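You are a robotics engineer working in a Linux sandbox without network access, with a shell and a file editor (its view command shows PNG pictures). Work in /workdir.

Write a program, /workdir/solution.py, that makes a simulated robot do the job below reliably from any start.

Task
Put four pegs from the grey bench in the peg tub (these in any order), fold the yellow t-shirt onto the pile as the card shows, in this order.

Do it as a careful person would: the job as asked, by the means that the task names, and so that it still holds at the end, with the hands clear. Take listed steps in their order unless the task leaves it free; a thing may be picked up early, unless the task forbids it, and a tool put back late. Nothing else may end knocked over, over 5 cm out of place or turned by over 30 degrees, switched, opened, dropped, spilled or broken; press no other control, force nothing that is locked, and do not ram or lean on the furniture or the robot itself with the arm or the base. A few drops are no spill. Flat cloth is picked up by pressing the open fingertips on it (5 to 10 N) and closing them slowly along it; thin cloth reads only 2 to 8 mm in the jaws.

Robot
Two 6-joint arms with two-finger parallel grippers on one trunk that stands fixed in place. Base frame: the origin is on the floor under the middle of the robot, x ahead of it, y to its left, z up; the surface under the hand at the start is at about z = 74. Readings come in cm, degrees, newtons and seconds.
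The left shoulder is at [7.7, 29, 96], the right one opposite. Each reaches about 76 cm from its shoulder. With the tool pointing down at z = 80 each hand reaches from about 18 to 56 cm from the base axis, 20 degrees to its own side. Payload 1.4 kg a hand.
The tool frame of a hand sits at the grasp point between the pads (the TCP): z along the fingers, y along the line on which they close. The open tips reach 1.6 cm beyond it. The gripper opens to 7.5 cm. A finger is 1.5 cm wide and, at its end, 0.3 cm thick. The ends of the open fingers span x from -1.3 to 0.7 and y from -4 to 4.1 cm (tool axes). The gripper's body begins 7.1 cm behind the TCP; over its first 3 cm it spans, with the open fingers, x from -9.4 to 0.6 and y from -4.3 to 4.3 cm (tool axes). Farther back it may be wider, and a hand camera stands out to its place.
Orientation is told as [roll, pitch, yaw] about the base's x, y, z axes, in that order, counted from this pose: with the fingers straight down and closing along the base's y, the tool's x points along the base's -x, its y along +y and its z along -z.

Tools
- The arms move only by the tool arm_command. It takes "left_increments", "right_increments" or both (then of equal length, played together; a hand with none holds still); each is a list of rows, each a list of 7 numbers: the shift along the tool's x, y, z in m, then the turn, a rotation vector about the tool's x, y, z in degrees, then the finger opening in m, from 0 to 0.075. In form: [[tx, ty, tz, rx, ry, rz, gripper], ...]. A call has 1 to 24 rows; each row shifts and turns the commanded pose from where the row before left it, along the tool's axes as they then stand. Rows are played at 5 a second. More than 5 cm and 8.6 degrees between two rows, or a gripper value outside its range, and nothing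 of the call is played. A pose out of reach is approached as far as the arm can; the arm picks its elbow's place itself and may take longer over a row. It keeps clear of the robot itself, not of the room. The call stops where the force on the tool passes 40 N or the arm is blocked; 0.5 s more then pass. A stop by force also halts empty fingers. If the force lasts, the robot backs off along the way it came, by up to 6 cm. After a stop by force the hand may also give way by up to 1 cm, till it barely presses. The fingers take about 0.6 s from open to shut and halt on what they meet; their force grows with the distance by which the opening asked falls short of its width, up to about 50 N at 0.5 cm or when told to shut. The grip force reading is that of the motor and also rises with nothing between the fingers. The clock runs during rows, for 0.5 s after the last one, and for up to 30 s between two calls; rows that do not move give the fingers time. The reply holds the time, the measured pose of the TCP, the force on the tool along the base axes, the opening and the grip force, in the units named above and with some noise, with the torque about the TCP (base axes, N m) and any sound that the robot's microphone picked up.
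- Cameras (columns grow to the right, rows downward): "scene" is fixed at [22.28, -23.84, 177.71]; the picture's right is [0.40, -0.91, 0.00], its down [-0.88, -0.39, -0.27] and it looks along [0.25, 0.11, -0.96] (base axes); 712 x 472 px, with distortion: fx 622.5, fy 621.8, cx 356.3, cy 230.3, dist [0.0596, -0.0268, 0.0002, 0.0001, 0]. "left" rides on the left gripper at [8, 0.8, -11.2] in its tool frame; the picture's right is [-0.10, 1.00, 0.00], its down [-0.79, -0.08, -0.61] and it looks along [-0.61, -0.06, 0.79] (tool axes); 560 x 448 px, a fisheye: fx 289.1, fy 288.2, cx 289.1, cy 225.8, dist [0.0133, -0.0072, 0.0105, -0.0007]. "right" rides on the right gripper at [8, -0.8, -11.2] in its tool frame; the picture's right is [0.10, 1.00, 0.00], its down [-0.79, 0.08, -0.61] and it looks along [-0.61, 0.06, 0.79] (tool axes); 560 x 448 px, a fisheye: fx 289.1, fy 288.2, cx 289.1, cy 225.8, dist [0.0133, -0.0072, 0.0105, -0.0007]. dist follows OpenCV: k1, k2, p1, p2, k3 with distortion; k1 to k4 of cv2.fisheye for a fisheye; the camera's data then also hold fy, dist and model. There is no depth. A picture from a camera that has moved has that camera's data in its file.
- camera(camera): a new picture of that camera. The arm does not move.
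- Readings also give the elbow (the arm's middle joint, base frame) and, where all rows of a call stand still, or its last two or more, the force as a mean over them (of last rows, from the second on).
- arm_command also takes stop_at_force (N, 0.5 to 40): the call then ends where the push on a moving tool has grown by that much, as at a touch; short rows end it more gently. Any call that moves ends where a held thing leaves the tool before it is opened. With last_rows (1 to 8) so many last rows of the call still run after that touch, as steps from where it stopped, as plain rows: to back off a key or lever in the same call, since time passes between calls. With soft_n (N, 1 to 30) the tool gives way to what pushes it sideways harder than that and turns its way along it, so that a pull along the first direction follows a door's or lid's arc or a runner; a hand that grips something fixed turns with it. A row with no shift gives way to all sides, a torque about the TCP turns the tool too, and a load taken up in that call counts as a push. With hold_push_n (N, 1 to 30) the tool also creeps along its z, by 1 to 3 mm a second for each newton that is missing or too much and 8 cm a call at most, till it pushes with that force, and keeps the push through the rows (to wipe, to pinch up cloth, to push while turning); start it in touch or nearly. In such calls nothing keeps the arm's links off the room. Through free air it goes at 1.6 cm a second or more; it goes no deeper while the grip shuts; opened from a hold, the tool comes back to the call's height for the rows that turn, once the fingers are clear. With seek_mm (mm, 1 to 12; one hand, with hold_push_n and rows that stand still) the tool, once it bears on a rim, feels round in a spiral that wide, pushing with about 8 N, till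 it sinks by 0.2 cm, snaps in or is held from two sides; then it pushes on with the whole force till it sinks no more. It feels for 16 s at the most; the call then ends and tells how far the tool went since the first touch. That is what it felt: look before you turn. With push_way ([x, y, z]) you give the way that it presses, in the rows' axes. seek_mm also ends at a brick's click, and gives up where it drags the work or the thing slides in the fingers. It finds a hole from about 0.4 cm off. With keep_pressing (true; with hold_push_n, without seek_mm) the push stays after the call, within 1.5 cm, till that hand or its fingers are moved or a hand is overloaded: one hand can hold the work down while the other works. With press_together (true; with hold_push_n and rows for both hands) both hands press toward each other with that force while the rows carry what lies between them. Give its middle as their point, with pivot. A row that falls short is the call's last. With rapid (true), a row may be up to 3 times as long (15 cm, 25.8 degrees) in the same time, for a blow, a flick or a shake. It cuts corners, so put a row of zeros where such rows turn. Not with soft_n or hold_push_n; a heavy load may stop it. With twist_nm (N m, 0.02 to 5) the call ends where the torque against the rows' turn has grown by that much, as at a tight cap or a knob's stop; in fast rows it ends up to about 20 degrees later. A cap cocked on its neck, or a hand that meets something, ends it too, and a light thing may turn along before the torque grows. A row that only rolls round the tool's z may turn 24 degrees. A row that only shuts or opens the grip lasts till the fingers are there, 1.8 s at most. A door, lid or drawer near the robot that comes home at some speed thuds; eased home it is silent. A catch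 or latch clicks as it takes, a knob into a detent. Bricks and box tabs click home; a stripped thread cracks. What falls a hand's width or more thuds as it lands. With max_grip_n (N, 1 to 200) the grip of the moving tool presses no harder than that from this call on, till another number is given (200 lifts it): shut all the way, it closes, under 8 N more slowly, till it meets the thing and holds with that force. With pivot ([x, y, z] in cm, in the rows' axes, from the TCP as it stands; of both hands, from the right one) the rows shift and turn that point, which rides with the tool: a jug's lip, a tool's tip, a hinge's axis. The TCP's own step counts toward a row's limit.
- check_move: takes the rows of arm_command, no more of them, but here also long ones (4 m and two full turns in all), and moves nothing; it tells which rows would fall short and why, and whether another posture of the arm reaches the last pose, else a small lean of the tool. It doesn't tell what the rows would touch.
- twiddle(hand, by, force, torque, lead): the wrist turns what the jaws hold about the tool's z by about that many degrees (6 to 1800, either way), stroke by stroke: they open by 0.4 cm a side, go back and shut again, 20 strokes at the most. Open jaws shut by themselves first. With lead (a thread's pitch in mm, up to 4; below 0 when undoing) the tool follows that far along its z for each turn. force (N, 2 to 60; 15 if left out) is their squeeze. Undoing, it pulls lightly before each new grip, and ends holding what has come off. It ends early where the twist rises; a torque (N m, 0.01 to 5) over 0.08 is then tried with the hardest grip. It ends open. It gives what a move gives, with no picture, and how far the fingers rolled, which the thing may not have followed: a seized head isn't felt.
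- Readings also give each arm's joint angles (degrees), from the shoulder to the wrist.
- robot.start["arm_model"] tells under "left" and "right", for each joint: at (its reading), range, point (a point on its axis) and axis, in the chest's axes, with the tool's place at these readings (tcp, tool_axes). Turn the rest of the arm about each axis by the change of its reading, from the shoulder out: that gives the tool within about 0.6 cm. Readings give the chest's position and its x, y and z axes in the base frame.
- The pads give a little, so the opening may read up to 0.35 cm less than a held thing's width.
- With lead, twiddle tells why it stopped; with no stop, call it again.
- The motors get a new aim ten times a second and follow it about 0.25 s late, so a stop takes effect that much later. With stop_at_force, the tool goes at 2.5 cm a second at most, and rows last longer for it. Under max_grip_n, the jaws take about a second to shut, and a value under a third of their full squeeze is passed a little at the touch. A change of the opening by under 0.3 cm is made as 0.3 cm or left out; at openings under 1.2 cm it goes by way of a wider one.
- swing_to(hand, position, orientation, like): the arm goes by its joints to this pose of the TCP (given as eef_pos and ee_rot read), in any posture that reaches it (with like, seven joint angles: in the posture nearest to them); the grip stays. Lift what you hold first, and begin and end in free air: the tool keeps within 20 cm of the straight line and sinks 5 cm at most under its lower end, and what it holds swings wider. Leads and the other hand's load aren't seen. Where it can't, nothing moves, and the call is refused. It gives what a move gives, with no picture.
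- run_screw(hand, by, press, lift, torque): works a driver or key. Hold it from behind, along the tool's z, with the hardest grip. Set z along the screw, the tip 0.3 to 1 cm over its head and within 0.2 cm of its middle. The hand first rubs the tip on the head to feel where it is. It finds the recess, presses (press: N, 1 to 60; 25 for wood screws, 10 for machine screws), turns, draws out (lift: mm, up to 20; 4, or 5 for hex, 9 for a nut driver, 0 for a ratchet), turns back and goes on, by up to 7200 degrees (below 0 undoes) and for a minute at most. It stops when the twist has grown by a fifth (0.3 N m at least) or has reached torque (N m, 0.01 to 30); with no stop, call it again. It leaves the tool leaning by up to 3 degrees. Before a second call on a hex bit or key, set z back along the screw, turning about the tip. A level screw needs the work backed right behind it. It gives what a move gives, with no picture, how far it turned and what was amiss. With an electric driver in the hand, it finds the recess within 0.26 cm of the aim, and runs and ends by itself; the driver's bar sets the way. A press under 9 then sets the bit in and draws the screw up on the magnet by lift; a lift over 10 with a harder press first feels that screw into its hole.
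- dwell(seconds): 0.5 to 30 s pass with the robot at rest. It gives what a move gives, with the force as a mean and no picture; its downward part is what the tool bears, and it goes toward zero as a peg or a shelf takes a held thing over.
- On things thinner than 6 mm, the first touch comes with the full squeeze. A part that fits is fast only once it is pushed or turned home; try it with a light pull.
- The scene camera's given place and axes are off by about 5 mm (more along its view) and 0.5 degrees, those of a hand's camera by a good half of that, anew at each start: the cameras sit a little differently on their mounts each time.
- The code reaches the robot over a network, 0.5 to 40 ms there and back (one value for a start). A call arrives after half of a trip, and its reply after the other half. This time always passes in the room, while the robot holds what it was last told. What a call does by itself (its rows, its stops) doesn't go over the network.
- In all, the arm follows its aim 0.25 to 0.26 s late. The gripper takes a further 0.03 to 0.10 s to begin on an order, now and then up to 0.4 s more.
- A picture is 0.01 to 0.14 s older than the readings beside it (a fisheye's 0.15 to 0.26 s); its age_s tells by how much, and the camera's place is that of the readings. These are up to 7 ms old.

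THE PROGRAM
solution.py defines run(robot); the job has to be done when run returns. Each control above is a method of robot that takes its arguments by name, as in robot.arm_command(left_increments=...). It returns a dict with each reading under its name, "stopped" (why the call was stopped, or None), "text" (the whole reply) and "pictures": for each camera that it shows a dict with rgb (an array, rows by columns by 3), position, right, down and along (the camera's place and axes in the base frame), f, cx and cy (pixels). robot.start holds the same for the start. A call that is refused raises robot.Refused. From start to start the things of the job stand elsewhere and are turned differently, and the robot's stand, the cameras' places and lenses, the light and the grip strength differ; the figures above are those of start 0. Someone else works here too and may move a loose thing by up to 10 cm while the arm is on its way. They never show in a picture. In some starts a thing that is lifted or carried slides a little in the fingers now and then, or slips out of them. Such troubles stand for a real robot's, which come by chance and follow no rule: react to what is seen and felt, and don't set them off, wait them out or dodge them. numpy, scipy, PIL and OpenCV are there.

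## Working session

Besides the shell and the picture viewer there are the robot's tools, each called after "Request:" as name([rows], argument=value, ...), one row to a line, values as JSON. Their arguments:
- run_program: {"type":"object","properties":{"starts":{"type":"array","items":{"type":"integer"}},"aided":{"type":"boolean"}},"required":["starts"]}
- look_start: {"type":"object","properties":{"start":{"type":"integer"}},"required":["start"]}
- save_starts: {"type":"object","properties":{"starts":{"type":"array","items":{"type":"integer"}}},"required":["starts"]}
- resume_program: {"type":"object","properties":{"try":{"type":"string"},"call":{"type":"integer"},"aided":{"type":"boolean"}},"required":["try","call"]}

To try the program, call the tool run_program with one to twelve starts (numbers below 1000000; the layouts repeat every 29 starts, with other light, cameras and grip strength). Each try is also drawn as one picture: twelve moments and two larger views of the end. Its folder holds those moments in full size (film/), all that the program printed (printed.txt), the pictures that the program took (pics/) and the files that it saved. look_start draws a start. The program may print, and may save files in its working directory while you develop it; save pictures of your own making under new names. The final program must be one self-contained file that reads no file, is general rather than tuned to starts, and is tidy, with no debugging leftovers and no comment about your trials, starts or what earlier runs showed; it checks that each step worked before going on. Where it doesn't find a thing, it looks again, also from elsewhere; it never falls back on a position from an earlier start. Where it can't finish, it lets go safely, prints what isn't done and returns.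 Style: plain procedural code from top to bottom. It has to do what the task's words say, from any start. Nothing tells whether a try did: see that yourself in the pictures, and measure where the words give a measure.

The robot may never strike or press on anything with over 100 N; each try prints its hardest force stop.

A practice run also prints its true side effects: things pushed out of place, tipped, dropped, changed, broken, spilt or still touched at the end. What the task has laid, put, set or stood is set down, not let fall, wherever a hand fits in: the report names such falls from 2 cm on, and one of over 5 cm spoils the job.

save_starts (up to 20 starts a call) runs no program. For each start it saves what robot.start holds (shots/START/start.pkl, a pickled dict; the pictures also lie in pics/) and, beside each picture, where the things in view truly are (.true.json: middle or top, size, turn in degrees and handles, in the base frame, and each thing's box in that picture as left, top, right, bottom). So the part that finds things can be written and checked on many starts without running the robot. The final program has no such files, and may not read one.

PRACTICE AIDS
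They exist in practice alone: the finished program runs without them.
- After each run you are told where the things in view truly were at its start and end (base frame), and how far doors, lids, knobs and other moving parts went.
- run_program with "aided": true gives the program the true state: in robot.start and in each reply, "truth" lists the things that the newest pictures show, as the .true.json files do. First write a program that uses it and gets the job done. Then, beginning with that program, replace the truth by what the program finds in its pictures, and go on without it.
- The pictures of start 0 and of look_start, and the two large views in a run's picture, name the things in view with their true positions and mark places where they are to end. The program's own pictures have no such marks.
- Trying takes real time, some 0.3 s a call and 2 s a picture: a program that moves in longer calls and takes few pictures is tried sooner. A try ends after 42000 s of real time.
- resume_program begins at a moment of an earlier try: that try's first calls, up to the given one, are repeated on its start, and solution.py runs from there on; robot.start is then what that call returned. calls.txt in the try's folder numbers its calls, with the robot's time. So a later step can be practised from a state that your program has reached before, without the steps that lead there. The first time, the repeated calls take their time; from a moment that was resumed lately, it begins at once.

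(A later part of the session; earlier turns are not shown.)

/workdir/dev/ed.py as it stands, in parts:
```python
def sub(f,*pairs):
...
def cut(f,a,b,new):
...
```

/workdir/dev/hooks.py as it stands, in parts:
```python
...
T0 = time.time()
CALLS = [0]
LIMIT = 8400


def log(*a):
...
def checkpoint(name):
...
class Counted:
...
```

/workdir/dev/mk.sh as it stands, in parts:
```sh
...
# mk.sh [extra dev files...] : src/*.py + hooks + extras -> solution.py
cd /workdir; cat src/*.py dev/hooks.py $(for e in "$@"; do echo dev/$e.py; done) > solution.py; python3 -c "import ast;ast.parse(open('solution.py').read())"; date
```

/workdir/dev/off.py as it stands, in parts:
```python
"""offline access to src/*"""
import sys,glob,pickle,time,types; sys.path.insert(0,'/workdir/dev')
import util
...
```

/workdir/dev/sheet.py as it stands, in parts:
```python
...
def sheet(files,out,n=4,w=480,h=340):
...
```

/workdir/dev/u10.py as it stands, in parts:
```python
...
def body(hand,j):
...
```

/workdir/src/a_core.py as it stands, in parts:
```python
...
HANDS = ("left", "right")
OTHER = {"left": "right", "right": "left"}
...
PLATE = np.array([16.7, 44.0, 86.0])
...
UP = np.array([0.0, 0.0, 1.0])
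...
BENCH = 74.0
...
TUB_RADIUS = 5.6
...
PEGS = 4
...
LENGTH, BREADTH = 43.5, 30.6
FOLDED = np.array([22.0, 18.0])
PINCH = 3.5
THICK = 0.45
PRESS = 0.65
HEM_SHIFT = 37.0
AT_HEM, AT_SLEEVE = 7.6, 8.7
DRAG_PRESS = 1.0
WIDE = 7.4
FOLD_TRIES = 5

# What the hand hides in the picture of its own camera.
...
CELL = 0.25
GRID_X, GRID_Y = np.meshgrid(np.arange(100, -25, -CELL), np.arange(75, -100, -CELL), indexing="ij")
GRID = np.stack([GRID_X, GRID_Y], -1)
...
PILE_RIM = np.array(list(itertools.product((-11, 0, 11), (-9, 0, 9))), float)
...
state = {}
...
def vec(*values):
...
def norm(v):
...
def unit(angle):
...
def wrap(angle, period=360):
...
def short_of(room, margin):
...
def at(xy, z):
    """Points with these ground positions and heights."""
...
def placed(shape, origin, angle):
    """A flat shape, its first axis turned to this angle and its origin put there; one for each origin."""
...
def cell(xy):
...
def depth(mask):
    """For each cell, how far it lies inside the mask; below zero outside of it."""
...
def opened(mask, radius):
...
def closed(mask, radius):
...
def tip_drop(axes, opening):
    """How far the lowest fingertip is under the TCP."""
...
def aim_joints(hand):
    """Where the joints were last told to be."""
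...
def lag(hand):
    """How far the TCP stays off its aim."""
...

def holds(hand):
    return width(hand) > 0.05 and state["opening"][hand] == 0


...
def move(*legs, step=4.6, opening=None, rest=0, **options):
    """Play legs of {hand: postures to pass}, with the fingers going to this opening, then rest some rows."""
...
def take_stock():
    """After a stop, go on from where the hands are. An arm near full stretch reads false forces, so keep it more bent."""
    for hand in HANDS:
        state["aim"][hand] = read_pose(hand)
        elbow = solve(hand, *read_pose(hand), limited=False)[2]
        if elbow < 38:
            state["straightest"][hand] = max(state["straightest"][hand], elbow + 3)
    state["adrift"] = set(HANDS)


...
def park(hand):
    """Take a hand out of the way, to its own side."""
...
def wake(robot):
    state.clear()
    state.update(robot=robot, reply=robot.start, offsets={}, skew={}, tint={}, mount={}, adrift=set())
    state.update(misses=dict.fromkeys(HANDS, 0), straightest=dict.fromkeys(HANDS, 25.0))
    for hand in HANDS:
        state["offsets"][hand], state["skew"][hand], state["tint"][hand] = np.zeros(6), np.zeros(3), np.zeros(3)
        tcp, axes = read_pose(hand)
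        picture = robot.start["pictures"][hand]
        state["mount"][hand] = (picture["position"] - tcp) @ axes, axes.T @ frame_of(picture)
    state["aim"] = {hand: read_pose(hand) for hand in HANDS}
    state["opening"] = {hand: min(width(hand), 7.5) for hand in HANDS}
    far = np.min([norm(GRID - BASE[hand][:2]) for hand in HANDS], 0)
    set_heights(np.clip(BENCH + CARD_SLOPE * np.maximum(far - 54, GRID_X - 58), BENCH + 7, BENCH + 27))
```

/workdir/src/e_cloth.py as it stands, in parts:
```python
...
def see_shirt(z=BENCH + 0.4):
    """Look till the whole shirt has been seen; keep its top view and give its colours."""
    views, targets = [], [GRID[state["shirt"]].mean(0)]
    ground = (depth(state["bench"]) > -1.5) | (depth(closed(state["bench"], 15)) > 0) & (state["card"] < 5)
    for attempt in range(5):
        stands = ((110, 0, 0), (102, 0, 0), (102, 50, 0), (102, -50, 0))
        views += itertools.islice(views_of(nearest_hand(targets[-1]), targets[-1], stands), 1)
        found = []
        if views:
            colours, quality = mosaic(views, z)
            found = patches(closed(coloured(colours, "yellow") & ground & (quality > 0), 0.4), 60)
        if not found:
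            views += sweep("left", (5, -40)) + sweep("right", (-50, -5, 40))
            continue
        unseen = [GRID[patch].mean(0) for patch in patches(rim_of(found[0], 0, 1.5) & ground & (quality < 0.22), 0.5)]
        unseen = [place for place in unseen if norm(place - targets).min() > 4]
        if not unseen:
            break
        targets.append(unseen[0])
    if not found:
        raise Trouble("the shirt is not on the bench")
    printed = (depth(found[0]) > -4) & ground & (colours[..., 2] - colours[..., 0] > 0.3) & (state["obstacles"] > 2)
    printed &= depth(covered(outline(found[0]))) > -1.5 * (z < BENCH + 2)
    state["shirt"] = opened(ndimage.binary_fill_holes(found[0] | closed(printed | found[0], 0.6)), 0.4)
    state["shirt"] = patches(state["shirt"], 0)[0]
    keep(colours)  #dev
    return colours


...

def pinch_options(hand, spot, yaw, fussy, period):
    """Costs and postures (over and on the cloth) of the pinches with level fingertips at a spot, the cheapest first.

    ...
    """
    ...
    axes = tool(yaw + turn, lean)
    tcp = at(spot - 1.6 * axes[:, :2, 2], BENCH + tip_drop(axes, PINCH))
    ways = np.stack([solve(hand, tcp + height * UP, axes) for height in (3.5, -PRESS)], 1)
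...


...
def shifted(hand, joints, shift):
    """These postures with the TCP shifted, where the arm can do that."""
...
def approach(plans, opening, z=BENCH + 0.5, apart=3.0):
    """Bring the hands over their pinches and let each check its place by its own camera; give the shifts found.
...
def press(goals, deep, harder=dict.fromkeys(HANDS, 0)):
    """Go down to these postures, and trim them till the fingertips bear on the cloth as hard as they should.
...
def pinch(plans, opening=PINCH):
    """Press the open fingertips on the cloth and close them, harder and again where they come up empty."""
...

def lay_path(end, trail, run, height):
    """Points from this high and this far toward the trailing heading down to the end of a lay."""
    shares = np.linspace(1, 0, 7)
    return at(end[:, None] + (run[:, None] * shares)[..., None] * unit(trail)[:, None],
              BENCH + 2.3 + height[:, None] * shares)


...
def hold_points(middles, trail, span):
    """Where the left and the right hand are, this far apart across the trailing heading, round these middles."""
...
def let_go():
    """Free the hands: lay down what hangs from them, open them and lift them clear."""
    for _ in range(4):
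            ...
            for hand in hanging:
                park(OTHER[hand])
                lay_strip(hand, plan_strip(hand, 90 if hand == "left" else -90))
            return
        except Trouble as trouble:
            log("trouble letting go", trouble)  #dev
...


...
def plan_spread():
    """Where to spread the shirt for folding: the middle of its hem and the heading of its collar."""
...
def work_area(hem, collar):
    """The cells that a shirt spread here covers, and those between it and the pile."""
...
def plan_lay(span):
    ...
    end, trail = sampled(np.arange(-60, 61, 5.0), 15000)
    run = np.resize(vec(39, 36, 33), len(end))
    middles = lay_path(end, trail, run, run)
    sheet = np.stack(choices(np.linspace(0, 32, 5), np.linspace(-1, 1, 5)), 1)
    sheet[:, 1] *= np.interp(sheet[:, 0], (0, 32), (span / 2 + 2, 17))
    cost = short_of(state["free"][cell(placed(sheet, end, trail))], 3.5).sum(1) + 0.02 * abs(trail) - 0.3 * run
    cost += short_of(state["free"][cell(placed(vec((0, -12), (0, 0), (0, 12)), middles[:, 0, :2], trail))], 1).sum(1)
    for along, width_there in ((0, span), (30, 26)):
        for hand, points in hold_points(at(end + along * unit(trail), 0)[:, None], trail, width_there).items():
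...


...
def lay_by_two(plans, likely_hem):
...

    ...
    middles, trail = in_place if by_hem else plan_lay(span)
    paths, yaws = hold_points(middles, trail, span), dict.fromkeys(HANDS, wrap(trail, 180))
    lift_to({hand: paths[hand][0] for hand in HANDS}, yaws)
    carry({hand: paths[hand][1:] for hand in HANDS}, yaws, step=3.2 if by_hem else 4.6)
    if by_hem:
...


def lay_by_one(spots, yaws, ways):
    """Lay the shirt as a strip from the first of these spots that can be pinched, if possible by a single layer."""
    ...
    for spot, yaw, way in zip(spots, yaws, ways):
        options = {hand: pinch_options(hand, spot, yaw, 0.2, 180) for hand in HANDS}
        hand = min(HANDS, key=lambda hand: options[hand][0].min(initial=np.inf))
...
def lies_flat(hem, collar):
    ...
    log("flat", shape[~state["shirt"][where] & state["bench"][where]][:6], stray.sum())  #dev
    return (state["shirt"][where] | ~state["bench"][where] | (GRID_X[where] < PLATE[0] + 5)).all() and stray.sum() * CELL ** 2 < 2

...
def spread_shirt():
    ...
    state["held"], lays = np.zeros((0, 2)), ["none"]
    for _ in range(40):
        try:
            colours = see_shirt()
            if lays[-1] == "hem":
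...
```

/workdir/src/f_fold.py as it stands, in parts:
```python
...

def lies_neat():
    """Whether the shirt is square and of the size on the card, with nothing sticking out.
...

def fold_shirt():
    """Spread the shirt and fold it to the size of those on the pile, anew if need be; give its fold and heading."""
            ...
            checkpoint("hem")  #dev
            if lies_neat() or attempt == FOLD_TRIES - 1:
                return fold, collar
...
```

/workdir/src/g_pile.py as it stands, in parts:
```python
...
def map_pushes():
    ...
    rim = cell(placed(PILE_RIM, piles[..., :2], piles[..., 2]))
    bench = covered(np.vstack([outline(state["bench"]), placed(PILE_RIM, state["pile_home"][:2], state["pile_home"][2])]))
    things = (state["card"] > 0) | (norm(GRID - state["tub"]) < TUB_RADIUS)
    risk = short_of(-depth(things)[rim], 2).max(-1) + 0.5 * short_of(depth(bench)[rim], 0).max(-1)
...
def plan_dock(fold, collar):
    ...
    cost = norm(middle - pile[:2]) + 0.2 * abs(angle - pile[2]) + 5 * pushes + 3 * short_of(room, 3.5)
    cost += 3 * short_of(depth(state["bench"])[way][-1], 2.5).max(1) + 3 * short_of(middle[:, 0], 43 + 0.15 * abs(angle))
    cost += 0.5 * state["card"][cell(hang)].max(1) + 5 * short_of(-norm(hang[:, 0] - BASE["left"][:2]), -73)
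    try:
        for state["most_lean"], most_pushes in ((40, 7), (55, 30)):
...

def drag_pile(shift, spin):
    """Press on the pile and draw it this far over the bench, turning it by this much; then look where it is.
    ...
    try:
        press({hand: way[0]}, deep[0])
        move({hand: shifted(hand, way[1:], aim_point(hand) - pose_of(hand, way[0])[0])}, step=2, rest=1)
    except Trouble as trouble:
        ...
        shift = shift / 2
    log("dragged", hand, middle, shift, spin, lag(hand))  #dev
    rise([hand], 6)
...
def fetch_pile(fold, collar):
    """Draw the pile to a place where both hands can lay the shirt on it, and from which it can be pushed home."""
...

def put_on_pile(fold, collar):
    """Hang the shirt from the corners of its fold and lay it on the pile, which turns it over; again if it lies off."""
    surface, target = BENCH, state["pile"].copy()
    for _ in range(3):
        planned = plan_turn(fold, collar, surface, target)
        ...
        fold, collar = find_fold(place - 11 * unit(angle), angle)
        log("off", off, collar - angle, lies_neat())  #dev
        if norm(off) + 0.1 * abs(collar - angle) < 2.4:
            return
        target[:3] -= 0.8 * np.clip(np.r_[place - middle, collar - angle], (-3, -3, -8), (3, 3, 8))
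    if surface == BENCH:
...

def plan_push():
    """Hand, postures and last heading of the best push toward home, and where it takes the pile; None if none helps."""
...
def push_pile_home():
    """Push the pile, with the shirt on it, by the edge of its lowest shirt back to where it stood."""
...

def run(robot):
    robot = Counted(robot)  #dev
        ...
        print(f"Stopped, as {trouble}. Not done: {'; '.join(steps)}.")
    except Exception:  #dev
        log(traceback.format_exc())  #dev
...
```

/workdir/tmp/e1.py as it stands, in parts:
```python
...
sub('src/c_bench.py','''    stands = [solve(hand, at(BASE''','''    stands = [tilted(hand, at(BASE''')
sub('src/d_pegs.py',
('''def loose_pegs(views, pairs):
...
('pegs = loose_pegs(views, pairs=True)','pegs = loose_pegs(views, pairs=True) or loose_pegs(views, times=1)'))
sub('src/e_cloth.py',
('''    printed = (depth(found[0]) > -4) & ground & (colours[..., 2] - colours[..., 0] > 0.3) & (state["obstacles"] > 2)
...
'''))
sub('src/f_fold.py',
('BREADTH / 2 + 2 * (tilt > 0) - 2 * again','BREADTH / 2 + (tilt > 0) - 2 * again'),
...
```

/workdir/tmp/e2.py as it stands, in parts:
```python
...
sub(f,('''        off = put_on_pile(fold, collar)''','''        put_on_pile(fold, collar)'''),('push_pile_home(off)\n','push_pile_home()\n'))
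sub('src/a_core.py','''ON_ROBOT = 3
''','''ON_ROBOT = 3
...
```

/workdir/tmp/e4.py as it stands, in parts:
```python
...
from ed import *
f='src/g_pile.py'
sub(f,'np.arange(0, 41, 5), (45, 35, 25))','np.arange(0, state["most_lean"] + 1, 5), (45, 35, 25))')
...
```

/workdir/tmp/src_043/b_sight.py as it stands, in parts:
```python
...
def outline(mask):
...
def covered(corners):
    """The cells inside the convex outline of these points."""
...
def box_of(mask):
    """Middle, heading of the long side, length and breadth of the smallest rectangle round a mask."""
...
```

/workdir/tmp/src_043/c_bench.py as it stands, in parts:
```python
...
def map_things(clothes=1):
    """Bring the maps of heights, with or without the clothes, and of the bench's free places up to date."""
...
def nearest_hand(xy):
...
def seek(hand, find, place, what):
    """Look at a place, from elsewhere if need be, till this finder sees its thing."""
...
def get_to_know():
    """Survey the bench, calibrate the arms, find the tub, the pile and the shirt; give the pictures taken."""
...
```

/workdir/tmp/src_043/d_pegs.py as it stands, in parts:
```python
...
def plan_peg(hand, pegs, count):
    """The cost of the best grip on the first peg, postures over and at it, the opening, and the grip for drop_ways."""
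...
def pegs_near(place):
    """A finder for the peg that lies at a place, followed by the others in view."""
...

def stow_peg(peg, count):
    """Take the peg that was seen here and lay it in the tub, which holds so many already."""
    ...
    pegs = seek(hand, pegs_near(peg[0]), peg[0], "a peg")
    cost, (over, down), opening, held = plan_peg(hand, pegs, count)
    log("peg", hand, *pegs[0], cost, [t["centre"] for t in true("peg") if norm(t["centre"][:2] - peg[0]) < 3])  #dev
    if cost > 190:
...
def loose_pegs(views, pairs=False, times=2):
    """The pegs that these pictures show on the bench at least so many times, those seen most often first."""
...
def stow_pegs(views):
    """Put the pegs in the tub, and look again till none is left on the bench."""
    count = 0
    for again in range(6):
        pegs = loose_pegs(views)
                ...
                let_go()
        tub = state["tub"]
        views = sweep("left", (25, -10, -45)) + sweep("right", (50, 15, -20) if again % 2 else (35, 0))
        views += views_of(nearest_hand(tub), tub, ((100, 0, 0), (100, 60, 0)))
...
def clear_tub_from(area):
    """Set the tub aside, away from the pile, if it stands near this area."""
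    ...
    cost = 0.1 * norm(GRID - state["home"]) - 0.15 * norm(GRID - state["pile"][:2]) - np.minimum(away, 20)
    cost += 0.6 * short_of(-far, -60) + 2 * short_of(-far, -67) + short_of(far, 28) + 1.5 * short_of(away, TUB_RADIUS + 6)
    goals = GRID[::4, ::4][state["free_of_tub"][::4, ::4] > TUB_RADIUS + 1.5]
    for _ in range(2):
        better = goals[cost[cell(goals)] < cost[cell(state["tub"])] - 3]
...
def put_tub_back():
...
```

View /workdir/tmp/s.png

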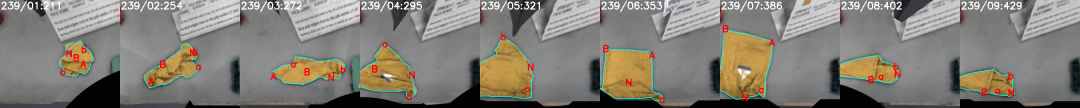

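```bash
cd /workdir; cp -r src tmp/src_052; cat > tmp/e53.py <<'E'
import sys; sys.path.insert(0,'/workdir/dev')
from ed import *
sub('src/a_core.py',
('DRAG_PRESS = 1.0\n','DRAG_PRESS = 1.0\nDRAG_FORCE = 9.0\n'),
('FOLD_TRIES = 5\n','MOST_LAYS = 56\nFOLD_TRIES = 4\nSTACK_TRIES = 3\n'),
('''    """After a stop, go on from where the hands are. An arm near full stretch reads false forces, so keep it more bent."""''',
 '''    """After a stop, go on from where the hands are. An arm near full stretch reads false forces: keep it more bent."""'''),
('''def holds(hand):''','''def bears(hand):
    """The upward force that is read on a hand, the joints' friction included."""
    return state["reply"][hand + "_wrist_force"][2]


def holds(hand):'''),
('''mount={}, adrift=set())''','''mount={}, adrift=set(), lays=0)'''),
)
cut('src/d_pegs.py','def stow_peg(peg, count):','    cost, (over, down), opening, held','''def inspect_peg(peg, count):
    """The hand for a peg seen from afar, and the pegs that it sees from close by, this one first; else None."""
    hand = min(HANDS, key=lambda hand: plan_peg(hand, [peg], count)[0] - 20 * (hand == state.get("peg_hand")))
    state["peg_hand"] = hand
    with suppress(Trouble):
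        return hand, seek(hand, pegs_near(peg[0]), peg[0], "a peg")


def stow_peg(hand, pegs, count):
    """Take the first of these pegs and lay it in the tub, which holds so many already."""
''')
sub('src/d_pegs.py',
('''if norm(t["centre"][:2] - peg[0]) < 3])  #dev''','''if norm(t["centre"][:2] - pegs[0][0]) < 3])  #dev'''))
cut('src/d_pegs.py','    count = 0\n    for again in range(6):','        tub = state["tub"]\n','''    count, confirmed = 0, True
    for again in range(7):
        pegs = loose_pegs(views)
        if count < PEGS and not (pegs and confirmed):
            pegs = loose_pegs(views, pairs=True) or loose_pegs(views, times=1)
        log("pegs", count, *[peg[0] for peg in pegs])  #dev
        confirmed = False
        for peg in pegs:
            found = inspect_peg(peg, count)
            if found:
                confirmed = True
                try:
                    stow_peg(*found, count)
                    count += 1
                except Trouble as trouble:
                    log("trouble", trouble)  #dev
                    let_go()
        if count >= PEGS and not confirmed:
            return
''')
sub('src/e_cloth.py',
('''    ground = (depth(state["bench"]) > -1.5) | (depth(closed(state["bench"], 15)) > 0) & (state["card"] < 5)
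''','''    ground = (depth(closed(state["bench"], 15)) > 0) | (norm(GRID - state["pile"][:2]) < 18)
    ground = ground & (state["card"] < 5) | (depth(state["bench"]) > -1.5)
'''),
('def pinch_options(hand, spot, yaw, fussy, period):','def pinch_options(hand, spot, yaw, fussy, period, surface=BENCH):'),
('tcp = at(spot - 1.6 * axes[:, :2, 2], BENCH + tip_drop(axes, PINCH))','tcp = at(spot - 1.6 * axes[:, :2, 2], surface + tip_drop(axes, PINCH))'),
('''def lay_path(end, trail, run, height):
    """Points from this high and this far toward the trailing heading down to the end of a lay."""''',
'''def lay_path(end, trail, run, height, flare=1.0):
    """Points from this high and this far toward the trailing heading down to the end of a lay.

    With a flare above one the path flattens toward its end, which draws all of the cloth behind the hands.
    """'''),
('BENCH + 2.3 + height[:, None] * shares)','BENCH + 2.3 + height[:, None] * shares ** flare)'),
('''    run = np.resize(vec(39, 36, 33), len(end))
    middles = lay_path(end, trail, run, run)
''','''    run = np.resize(vec(39, 36, 33, 30), len(end))
    middles = lay_path(end, trail, run, np.maximum(run, 33), 1.3)
'''),
('''    sheet[:, 1] *= np.interp(sheet[:, 0], (0, 32), (span / 2 + 2, 17))
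    cost = short_of(state["free"][cell(placed(sheet, end, trail))], 3.5).sum(1) + 0.02 * abs(trail) - 0.3 * run
''','''    sheet[:, 1] *= np.interp(sheet[:, 0], (0, 32), (span / 2 + 2, 17))
    margins = np.where((sheet[:, 0] == 0) & (abs(sheet[:, 1]) < span / 2), 6, 3.5)
    cost = short_of(state["free"][cell(placed(sheet, end, trail))], margins).sum(1) + 0.02 * abs(trail) - 0.3 * run
'''),
('''    paths, yaws = hold_points(middles, trail, span), dict.fromkeys(HANDS, wrap(trail, 180))
''','''    slack = np.linspace(0, 0 if by_hem else 2.5, len(middles))[:, None]
    paths, yaws = hold_points(middles, trail, span - slack), dict.fromkeys(HANDS, wrap(trail, 180))
'''),
('yaws, step=3.2 if by_hem else 4.6)','yaws, step=3.2)'),
('def lay_by_one(spots, yaws, ways):','def lay_by_one(spots, yaws, ways, surface=BENCH):'),
('pinch_options(hand, spot, yaw, 0.2, 180) for','pinch_options(hand, spot, yaw, 0.2, 180, surface) for'),
('''        park(OTHER[hand])
        approach(plans, PINCH)
        pinch(plans)
        tried += 1''','''        park(OTHER[hand])
        approach(plans, PINCH, surface + 0.5)
        pinch(plans)
        tried += 1'''),
('''    return (state["shirt"][where] | ~state["bench"][where] | (GRID_X[where] < PLATE[0] + 5)).all() and stray.sum() * CELL ** 2 < 2''',
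'''    unseen = ~state["bench"][where] | (GRID_X[where] < PLATE[0] + 5)
    return (state["shirt"][where] | unseen).all() and stray.sum() * CELL ** 2 < 2'''),
('''    for _ in range(40):
        try:
            colours = see_shirt()''','''    while state["lays"] < MOST_LAYS:
        state["lays"] += 1
        try:
            colours = see_shirt()'''),
)
sub('src/g_pile.py',
('''    bench = covered(np.vstack([outline(state["bench"]), placed(PILE_RIM, state["pile_home"][:2], state["pile_home"][2])]))
''','''    home = placed(PILE_RIM, state["pile_home"][:2], state["pile_home"][2])
    bench = covered(np.vstack([outline(state["bench"]), home]))
'''),
('''    cost += 3 * short_of(depth(state["bench"])[way][-1], 2.5).max(1) + 3 * short_of(middle[:, 0], 43 + 0.15 * abs(angle))
''','''    cost += 3 * short_of(depth(state["bench"])[way][-1], 2.5).max(1)
    cost += 3 * short_of(middle[:, 0], 43 + 0.15 * abs(angle))
'''),
('''def drag_pile(shift, spin):''','''def bear_down(hand, joints, deep):
    """Press on the pile in this posture, so hard that its top shirt will take the lower one along."""
    move({hand: [shifted(hand, joints, (deep + 1.5) * UP)]}, step=2, rest=3)
    wanted = np.clip(bears(hand) + DRAG_FORCE, DRAG_FORCE + 1, 2 * DRAG_FORCE)
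    log("free", lag(hand), bears(hand))  #dev
    press({hand: joints}, deep)
    for _ in range(5):
        if bears(hand) > wanted:
            break
        move({hand: [shifted(hand, aim_joints(hand), -0.25 * UP)]}, rest=2)
        log("deeper", lag(hand), bears(hand))  #dev


def drag_pile(shift, spin):'''),
('        press({hand: way[0]}, deep[0])\n','        bear_down(hand, way[0], deep[0])\n'),
('log("dragged", hand, middle, shift, spin, lag(hand))','log("dragged", hand, middle, shift, spin, lag(hand), bears(hand))'),
('''def put_on_pile(fold, collar):
    """Hang the shirt from the corners of its fold and lay it on the pile, which turns it over; again if it lies off."""
    surface, target = BENCH, state["pile"].copy()
''','''def stack_faults():
    """How far the edges of the shirt on the pile are off the pile's own, and how far its outermost bits stick out."""
    spots = (GRID[state["shirt"]] - state["pile"][:2]) @ unit(state["pile"][2] + vec(0, 90)).T
    least, low, high, most = np.percentile(spots, (0, 2, 98, 100), axis=0)
    log("faults", least, most, low - least, most - high)  #dev
    return abs(np.stack([-least, most]) - (FOLDED + 0.5) / 2).max(), np.max([low - least, most - high]) - 0.8


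def put_on_pile(fold, collar):
    """Hang the shirt from the corners of its fold and lay it on the pile, which turns it over; again if it lies off.

    The hands aim a little to the left, as the hanging shirt comes down to the right of them.
    """
    surface, target = BENCH, state["pile"] + np.r_[0.4 * unit(state["pile"][2] + 90), 0, 0, 0]
'''),
('''        if norm(off) + 0.1 * abs(collar - angle) < 2.4:
            return
''','''        if norm(off) + 0.1 * abs(collar - angle) < 2.3:
            break
'''),
('''def plan_push():''','''def take_off_pile():
    """Pinch the shirt that lies on the pile near its fold, and lay it back on the bench."""
    middle, angle = state["pile"][:2], state["pile"][2]
    state["heap"] = 0
    map_things()
    spots = placed(vec((-7, 5), (-7, -5), (-7, 0), (0, 5), (0, -5), (0, 0)), middle, angle)
    lay_by_one(spots, itertools.repeat(angle), itertools.repeat(-90), state["pile_top"] + 0.5)
    state["pile"] = seek(nearest_hand(middle), find_pile, middle, "the pile")
    map_things()


def plan_push():'''),
)
cut('src/g_pile.py','def run(robot):','    except Exception:  #dev','''def stack_shirt():
    """Fold the shirt onto the pile and bring the pile home, all anew if it is not neat; tell whether it is."""
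    for attempt in range(STACK_TRIES):
        state["to do"] = ["fold the shirt", "lay it on the pile"]
        if attempt:
            take_off_pile()
        fold, collar = fold_shirt()
        state["to do"] = ["lay the shirt on the pile", "put the pile back"]
        fetch_pile(fold, collar)
        checkpoint("docked")  #dev
        put_on_pile(fold, collar)
        checkpoint("pile")  #dev
        off, out = stack_faults()
        state["to do"] = ["put the pile back"]
        push_pile_home()
        checkpoint("home")  #dev
        neat = off < 2.45 and max(out, stack_faults()[1]) < 1.6
        if neat or state["lays"] > MOST_LAYS - 25:
            break
    return neat


def run(robot):
    robot = Counted(robot)  #dev
    wake(robot)
    state["to do"] = ["put the pegs in the tub", "fold the shirt", "lay it on the pile"]
    try:
        views = get_to_know()
        state.update(home=state["tub"], pile_home=state["pile"].copy())
        checkpoint("known")  #dev
        stow_pegs(views)
        state["to do"].pop(0)
        state["spread"] = hem, collar = plan_spread()
        clear_tub_from(work_area(hem, collar))
        state["heap"] = 0
        map_things()
        checkpoint("pegs")  #dev
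        if not stack_shirt():
            print("Not done: the shirt lies on the pile, but not as neatly as the card asks.")
        state["to do"] = ["put the tub back"]
        put_tub_back()
        state["to do"] = ["take the hands aside"]
        for hand in HANDS:
            park(hand)
    except (Trouble, robot.Refused) as trouble:
        log(traceback.format_exc())  #dev
        let_go()
        print(f"Stopped, as {trouble}. Not done: {'; '.join(state['to do'])}.")
''')
E
cat dev/ed.py; python3 tmp/e53.py && dev/mk.sh && awk 'length>120 && !/#dev/{print FILENAME": "FNR": "length}' src/*.py
```

```text
def sub(f,*pairs):
    if isinstance(pairs[0],str): pairs=[pairs]
    f='/workdir/'+f; s=open(f).read()
    for a,b in pairs:
        assert s.count(a)==1,(f,a,s.count(a)); s=s.replace(a,b)
    open(f,'w').write(s)
def cut(f,a,b,new):
    f='/workdir/'+f; s=open(f).read(); i=s.index(a); j=s.index(b,i+1) if b else len(s); open(f,'w').write(s[:i]+new+s[j:])
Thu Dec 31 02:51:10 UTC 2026
src/d_pegs.py: 195: 122
```

```bash
cd /workdir; for s in 043:203 043:205 043:213 043:215 043:225 043:227 052:235 052:240 052:243 052:245 052:246 052:252 052:257 052:258; do f=runs/${s%:*}_start${s#*:}/log.txt; echo $s $(grep "hem fold.*True True" $f | tail -1 | sed 's/.*\]\] //') $(grep " neat " $f | tail -2 | cut -d' ' -f3) $(grep "spread at" $f | cut -d' ' -f4,5) $(grep " first " $f | tail -1 | cut -d' ' -f3); done
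```

```text
043:203 37.0 2.0 True True [20.0,18.9] [22.4,19.0] [64.8,-1.2] 180.0 8.2
043:205 37.0 0.0 True True [21.2,18.8] [20.7,19.1] [65.2,2.2] 180.0 8.9
043:213 37.0 7.7 True True [21.7,19.8] [22.0,19.9] [56.0,-1.2] 180.0 8.0
043:215 37.0 1.0 True True [19.5,17.8] [21.9,18.9] [65.8,-0.8] 180.0 9.0
043:225 37.0 0.0 True True [22.3,19.0] [22.0,20.8] [66.2,0.5] 180.0 8.9
043:227 37.0 0.0 True True [21.0,19.5] [21.9,19.9] [66.5,0.5] 180.0 9.2
052:235 37.0 4.3 True True [20.4,19.4] [21.3,20.1] [59.0,-4.2] 180.0 8.8
052:240 37.0 0.0 True True [22.2,18.0] [21.4,19.0] [65.8,-0.5] 180.0 8.5
052:243 37.0 0.0 True True [21.5,18.7] [20.9,20.2] [64.2,-4.8] 180.0 8.0
052:245 37.0 0.0 True True [21.2,19.5] [21.2,20.2] [65.8,-0.8] 180.0 8.0
052:246 37.0 0.0 True True [21.5,19.0] [21.4,20.6] [64.5,3.5] 177.5 8.5
052:252 37.0 1.0 True True [19.2,18.0] [23.1,20.0] [67.8,1.2] 180.0 9.5
052:257 37.0 0.0 True True [20.7,18.7] [21.2,19.8] [65.0,1.5] 175.0 9.6
052:258 37.0 0.5 True True [20.0,19.9] [22.7,20.5] [67.2,0.5] 180.0 10.2
```

```bash
cd /workdir; cat > tmp/e54.py <<'E'
import sys; sys.path.insert(0,'/workdir/dev')
from ed import *
sub('src/a_core.py',('HEM_SHIFT = 37.0','HEM_SHIFT = 36.5'),('AT_HEM, AT_SLEEVE = 7.6, 8.7','AT_HEM, AT_SLEEVE = 7.4, 8.35'),
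('FOLDED = np.array([22.0, 18.0])\n','FOLDED = np.array([22.0, 18.0])\nSETTLING = 0.45\n'))
sub('src/d_pegs.py',('''    cost += 0.6 * short_of(-far, -60) + 2 * short_of(-far, -67) + short_of(far, 28) + 1.5 * short_of(away, TUB_RADIUS + 6)
''','''    cost += 0.6 * short_of(-far, -60) + 2 * short_of(-far, -67) + short_of(far, 28)
    cost += 1.5 * short_of(away, TUB_RADIUS + 6)
'''))
cut('src/f_fold.py','def lies_neat():','def fold_shirt():','''def sticks_out():
    """Whether the outermost bits of the folded shirt stand out of its body."""
    spots = GRID[state["shirt"]] @ unit(box_of(opened(state["shirt"], 2.5))[1] + vec(0, 90)).T
    least, low, high, most = np.percentile(spots, (0, 2, 98, 100), axis=0)
    log("out", low - least, most - high)  #dev
    return np.max([low - least, most - high]) > 2.35


def lies_neat(size):
    """Whether the folded shirt is square and of about this size, with nothing sticking out.

    What hangs over the bench's edge is not seen, and is missing from its length.
    """
    sides = vec(*box_of(opened(state["shirt"], 2.5))[2:])
    square = state["shirt"].sum() * CELL ** 2 > 0.8 * sides.prod()
    log("neat", sides, 100 * state["shirt"].sum() * CELL ** 2 / sides.prod())  #dev
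    sides[0] += 1.0 * (state["shirt"] & ~state["bench"]).any()
    return square and abs(sides - size).max() < 2.4 and not sticks_out()


''')
sub('src/f_fold.py',('if lies_neat() or attempt == FOLD_TRIES - 1:','if lies_neat(FOLDED - SETTLING) or attempt == FOLD_TRIES - 1 or state["lays"] > MOST_LAYS - 15:'))
cut('src/g_pile.py','def stack_faults():','def put_on_pile','''def lies_true():
    """Whether the edges of the shirt on the pile are true to the pile's own."""
    spots = (GRID[state["shirt"]] - state["pile"][:2]) @ unit(state["pile"][2] + vec(0, 90)).T
    log("edges of stack", spots.min(0), spots.max(0))  #dev
    return abs(np.stack([-spots.min(0), spots.max(0)]) - (FOLDED + SETTLING) / 2).max() < 2.45


''')
sub('src/g_pile.py',('log("off", off, collar - angle, lies_neat())','log("off", off, collar - angle)'),
('        off, out = stack_faults()\n','        neat = lies_true() and lies_neat(FOLDED + SETTLING)\n'),
('''        neat = off < 2.45 and max(out, stack_faults()[1]) < 1.6
''','''        neat = neat and not sticks_out()
        log("verdict", neat)  #dev
        neat = neat and not (FORCE and attempt == 0 and time.time() - T0 < FORCE)  #dev
'''))
sub('dev/hooks.py',('LIMIT = 8400\n','LIMIT = 8400\nFORCE = 4300\n'))
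E
python3 tmp/e54.py && dev/mk.sh && awk 'length>120 && !/#dev/{print FILENAME": "FNR": "length}' src/*.py; cat dev/fake.py | head -60; cat dev/m3.py
```

```text
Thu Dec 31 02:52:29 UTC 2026
"""Dry run of solution.py against a kinematic stand-in with a painted bench, to catch coding errors."""
import sys,os,pickle,importlib.util,numpy as np,cv2
sys.path.insert(0,'/workdir/dev')
import util
from scipy.spatial.transform import Rotation as Rot
spec=importlib.util.spec_from_file_location('sol','/workdir/solution.py'); S=importlib.util.module_from_spec(spec); spec.loader.exec_module(S)
D=np.diag([-1.,1,-1]); G=S.GRID
HALF=[(0,15.5),(27,15.5),(26,19),(34,24),(41,15.5),(44,5),(42,0)]; TEE=np.array(HALF+[(a,-b) for a,b in HALF[-2::-1]],float)
def poly(im,P,col):
    r,c=S.cell(P); cv2.fillPoly(im,[np.stack([c,r],1)],col)
def rect(a,b): return np.array([[a,b],[a,-b],[-a,-b],[-a,b]])/2
class Fake:
    class Refused(Exception): pass
    def __init__(s,i):
        s.start=pickle.load(open(f'/workdir/shots/{i}/start.pkl','rb')); T=util.truth(i); s.start['truth']=T; s.r=dict(s.start); s.t=0
        s.P={h:[np.array(s.r[h+'_eef_pos']),Rot.from_euler('xyz',s.r[h+'_ee_rot'],degrees=True).as_matrix()@D] for h in S.HANDS}
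        s.mount={h:((s.start['pictures'][h]['position']-p)@R,R.T@S.frame_of(s.start['pictures'][h])) for h,(p,R) in s.P.items()}
        s.bench,s.card,s.pile,c=pickle.load(open(f'/workdir/tmp/map{i}.pkl','rb'))
        s.pegs=[[np.array(t['centre'][:2]),t['yaw']] for t in T if t['name']=='peg']; s.tub=np.array([t for t in T if t['name']=='peg tub'][0]['centre'][:2])
        s.shirt=S.placed(np.array([[10,2],[4,10],[-8,8],[-10,-5],[2,-11.]]),c,0); s.held={}; s.from_={}; s.mask=None; s.on=None; s.n=0; s.print=None
        p=s.start['pictures']['left']; u,v=np.meshgrid(np.arange(560),np.arange(448)); s.rays={}
        for h in S.HANDS:
            p=s.start['pictures'][h]; a=(u-p['cx'])/p['f']; b=(v-p['cy'])/p['fy']; d=np.hypot(a,b)+1e-9; t=d.copy()
            for _ in range(4): t=d/np.polyval([*p['dist'][::-1],1],t*t)
            s.rays[h]=np.stack([np.sin(t)*a/d,np.sin(t)*b/d,np.cos(t)],-1)
    def reply(s):
        for h,(p,R) in s.P.items():
            q=p.copy(); q[2]=max(q[2],(77.5 if S.norm(p[:2]-s.pile[0])<10 else 74)+S.tip_drop(R,3.5))
            if len(s.held)==2:
                d=p-s.P[S.OTHER[h]][0]; q-=d/S.norm(d)*max(0,S.norm(d)-s.span)*0.4
            s.r[h+'_eef_pos']=list(map(float,q.round(2))); s.r[h+'_ee_rot']=list(map(float,Rot.from_matrix(R@D).as_euler('xyz',degrees=True)))
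        s.r['time']=round(s.t,1); s.r['text']=''; s.r['stopped']=None; return dict(s.r)
    def arm_command(s,**k):
        let=[]; took=[]
        for h in S.HANDS:
            rows=k.get(h+'_increments')
            if rows is None: continue
            assert 1<=len(rows)<=24; m=3 if k.get('rapid') else 1
            for r in rows:
                assert np.linalg.norm(r[:3])<=0.05*m and np.linalg.norm(r[3:6])<=8.6*m and 0<=r[6]<=0.075,r
                p,R=s.P[h]; s.P[h]=[p+R@np.array(r[:3])*100,R@Rot.from_rotvec(r[3:6],degrees=True).as_matrix()]
                q,Q=s.P[h]
                if max(p[2],q[2])<80.5 and S.norm(p[:2]-s.pile[0])<(13 if s.on else 6) and r[6]>0.07 and q[2]<p[2]+.5:
                    s.pile=[s.pile[0]+0.9*(q-p)[:2],s.pile[1]+0.8*S.wrap(S.heading(Q[:,1])-S.heading(R[:,1]))]
            p=s.P[h][0]; n=len(rows)
            if r[6]==0 and h not in s.held and p[2]<81 and s.r[h+'_width']>0:
                near=[k for k,g in enumerate(s.pegs) if S.norm(g[0]-p[:2])<3]
                if near: s.pegs.pop(near[0]); s.held[h]=('peg',1.6)
                elif S.norm(s.tub-p[:2])<7: s.held[h]=('tub',.3,s.tub-p[:2])
                else: s.held[h]=('cloth',.3); s.span=25 if s.n>=3 else 44; s.from_[h]=p[:2].copy()
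            if r[6]>0 and h in s.held:
                what=s.held.pop(h)
                if what[0]=='tub': s.tub=p[:2]+what[2]
                if what[0]=='cloth': let.append(p[:2]); took.append(s.from_[h])
            s.r[h+'_width']=s.held[h][1] if h in s.held else r[6]*100
            if len(rows)>5: s.way=s.P[h][0][:2]-s.last if hasattr(s,'last') else np.array([1.,0]); s.last=s.P[h][0][:2]
        if let and s.mask is not None:
            a,b=np.mean(took,0),np.mean(let,0)
            if S.norm(b-s.pile[0])<12 and len(let)==2: s.on=(0.8,-0.5); s.mask[:]=False
            else:
from maps import *
QUIET[0]=1
ims=[]
def newest(k):
    for run in ('043','036','034','030'):
        for d in glob.glob(f'/workdir/runs/{run}_start*'):
            st=int(d.split('start')[-1])
            if st%29==k and os.path.exists(d+'/ck_known.pkl'): return run,st
S=vec((0,-15.3),(0,15.3),(26,15.3),(27,22),(36,24),(37,18),(43.5,5),(43.5,-5),(37,-18),(36,-24),(27,-22),(26,-15.3))
if __name__=='__main__':
  for k in map(int,sys.argv[1:]):
    r=newest(k)
    if r: load_ck(*r)
    else: layout(k)
    state['straightest']={h:25+1.4*np.clip(state['offsets'][h][1:4].sum(),0,9) for h in HANDS}
    im=picture(k)
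    state['spread']=hem,collar=plan_spread()
    poly(im,placed(S,hem,collar),(255,255,0))
    state['tub']=vec(99,70); state['heap']=0; map_things()
    middles,trail=plan_hem_lay(hem,collar),collar; paths=hold_points(middles,trail,29)
    W={h:postures(h,paths[h],bearing(h,paths[h]),-2) for h in HANDS}
    corners=placed(vec((1.4,-5.5),(1.4,5.5)),hem,collar)
    draw=np.clip(max(24.5-(corners+HEM_SHIFT*unit(collar))[:,0].min(),LENGTH-4-brink_from(hem,collar)),0,9)
    res=next(((i,m) for i,m in itertools.product(range(5),(0,2)) if plan_hem_fold(corners+i*unit(collar),collar,HEM_SHIFT-2*i,draw+m)),None)
    print(k,r,hem,collar,'nan',[np.flatnonzero(np.isnan(W[h][:,0])).tolist() for h in HANDS],'gap',gap(W).min().round(1),'fold',res,round(draw,1),flush=True)
    ims.append(im[30:450,60:])
  save(ims,5,scale=.5)
```

```bash
cd /workdir && ls && wc -l src/*.py && cat dev/hooks.py dev/mk.sh
```

```text
dev
pics
runs
shots
solution.py
src
start0
tmp
   497 src/a_core.py
   263 src/b_sight.py
   124 src/c_bench.py
   218 src/d_pegs.py
   607 src/e_cloth.py
   197 src/f_fold.py
   369 src/g_pile.py
  2275 total


import time, pickle, zlib, traceback
T0 = time.time()
CALLS = [0]
LIMIT = 8400
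FORCE = 4300


def log(*a):
    with open('log.txt', 'a') as f:
        print(f"{CALLS[0]}:{state['reply'].get('time', 0):.0f}/{time.time()-T0:.0f}", *[str(np.round(x, 1).tolist()).replace(', ', ',') if isinstance(x, (np.ndarray, np.floating, float)) else x for x in a], file=f)


def true(name):
    return [t for t in state.get('truth') or state['reply'].get('truth') or [] if t['name'] == name]


def keep(colours):
    state['kept'] = n = state.get('kept', 0) + 1
    t = (true('yellow t-shirt') or [{}])[0]
    log('seen', n, 'area', int(state['shirt'].sum() * CELL ** 2), t.get('lies_open'), t.get('top_z'))
    with open(f'top{n:02d}.pkl', 'wb') as f:
        f.write(zlib.compress(pickle.dumps((np.clip(np.exp(colours) * 130, 0, 255).astype(np.uint8), state['shirt'], t, CALLS[0]))))


def checkpoint(name):
    log('checkpoint', name)
    with open(f'ck_{name}.pkl', 'wb') as f:
        f.write(zlib.compress(pickle.dumps({k: (v.astype(np.float16) if k == 'card' else v) for k, v in state.items() if k not in ('robot', 'reply', 'views', 'heights', 'free', 'free_of_tub', 'obstacles')})))


class Counted:
    def __init__(s, robot): s.r = robot; s.start = robot.start; s.Refused = robot.Refused
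    def __getattr__(s, name):
        def call(**k):
            CALLS[0] += 1
            if time.time() - T0 > LIMIT: raise TimeoutError
            return getattr(s.r, name)(**k)
        return call


def tell(tag):
    log(tag, *[(n[7:11], np.round(t['centre'], 1).tolist(), t.get('yaw'), t.get('top_z'), t.get('corners')) for n in ('folded green t-shirt', 'folded blue t-shirt', 'yellow t-shirt') for t in true(n)])
#!/bin/bash
# mk.sh [extra dev files...] : src/*.py + hooks + extras -> solution.py
cd /workdir; cat src/*.py dev/hooks.py $(for e in "$@"; do echo dev/$e.py; done) > solution.py; python3 -c "import ast;ast.parse(open('solution.py').read())"; date
```

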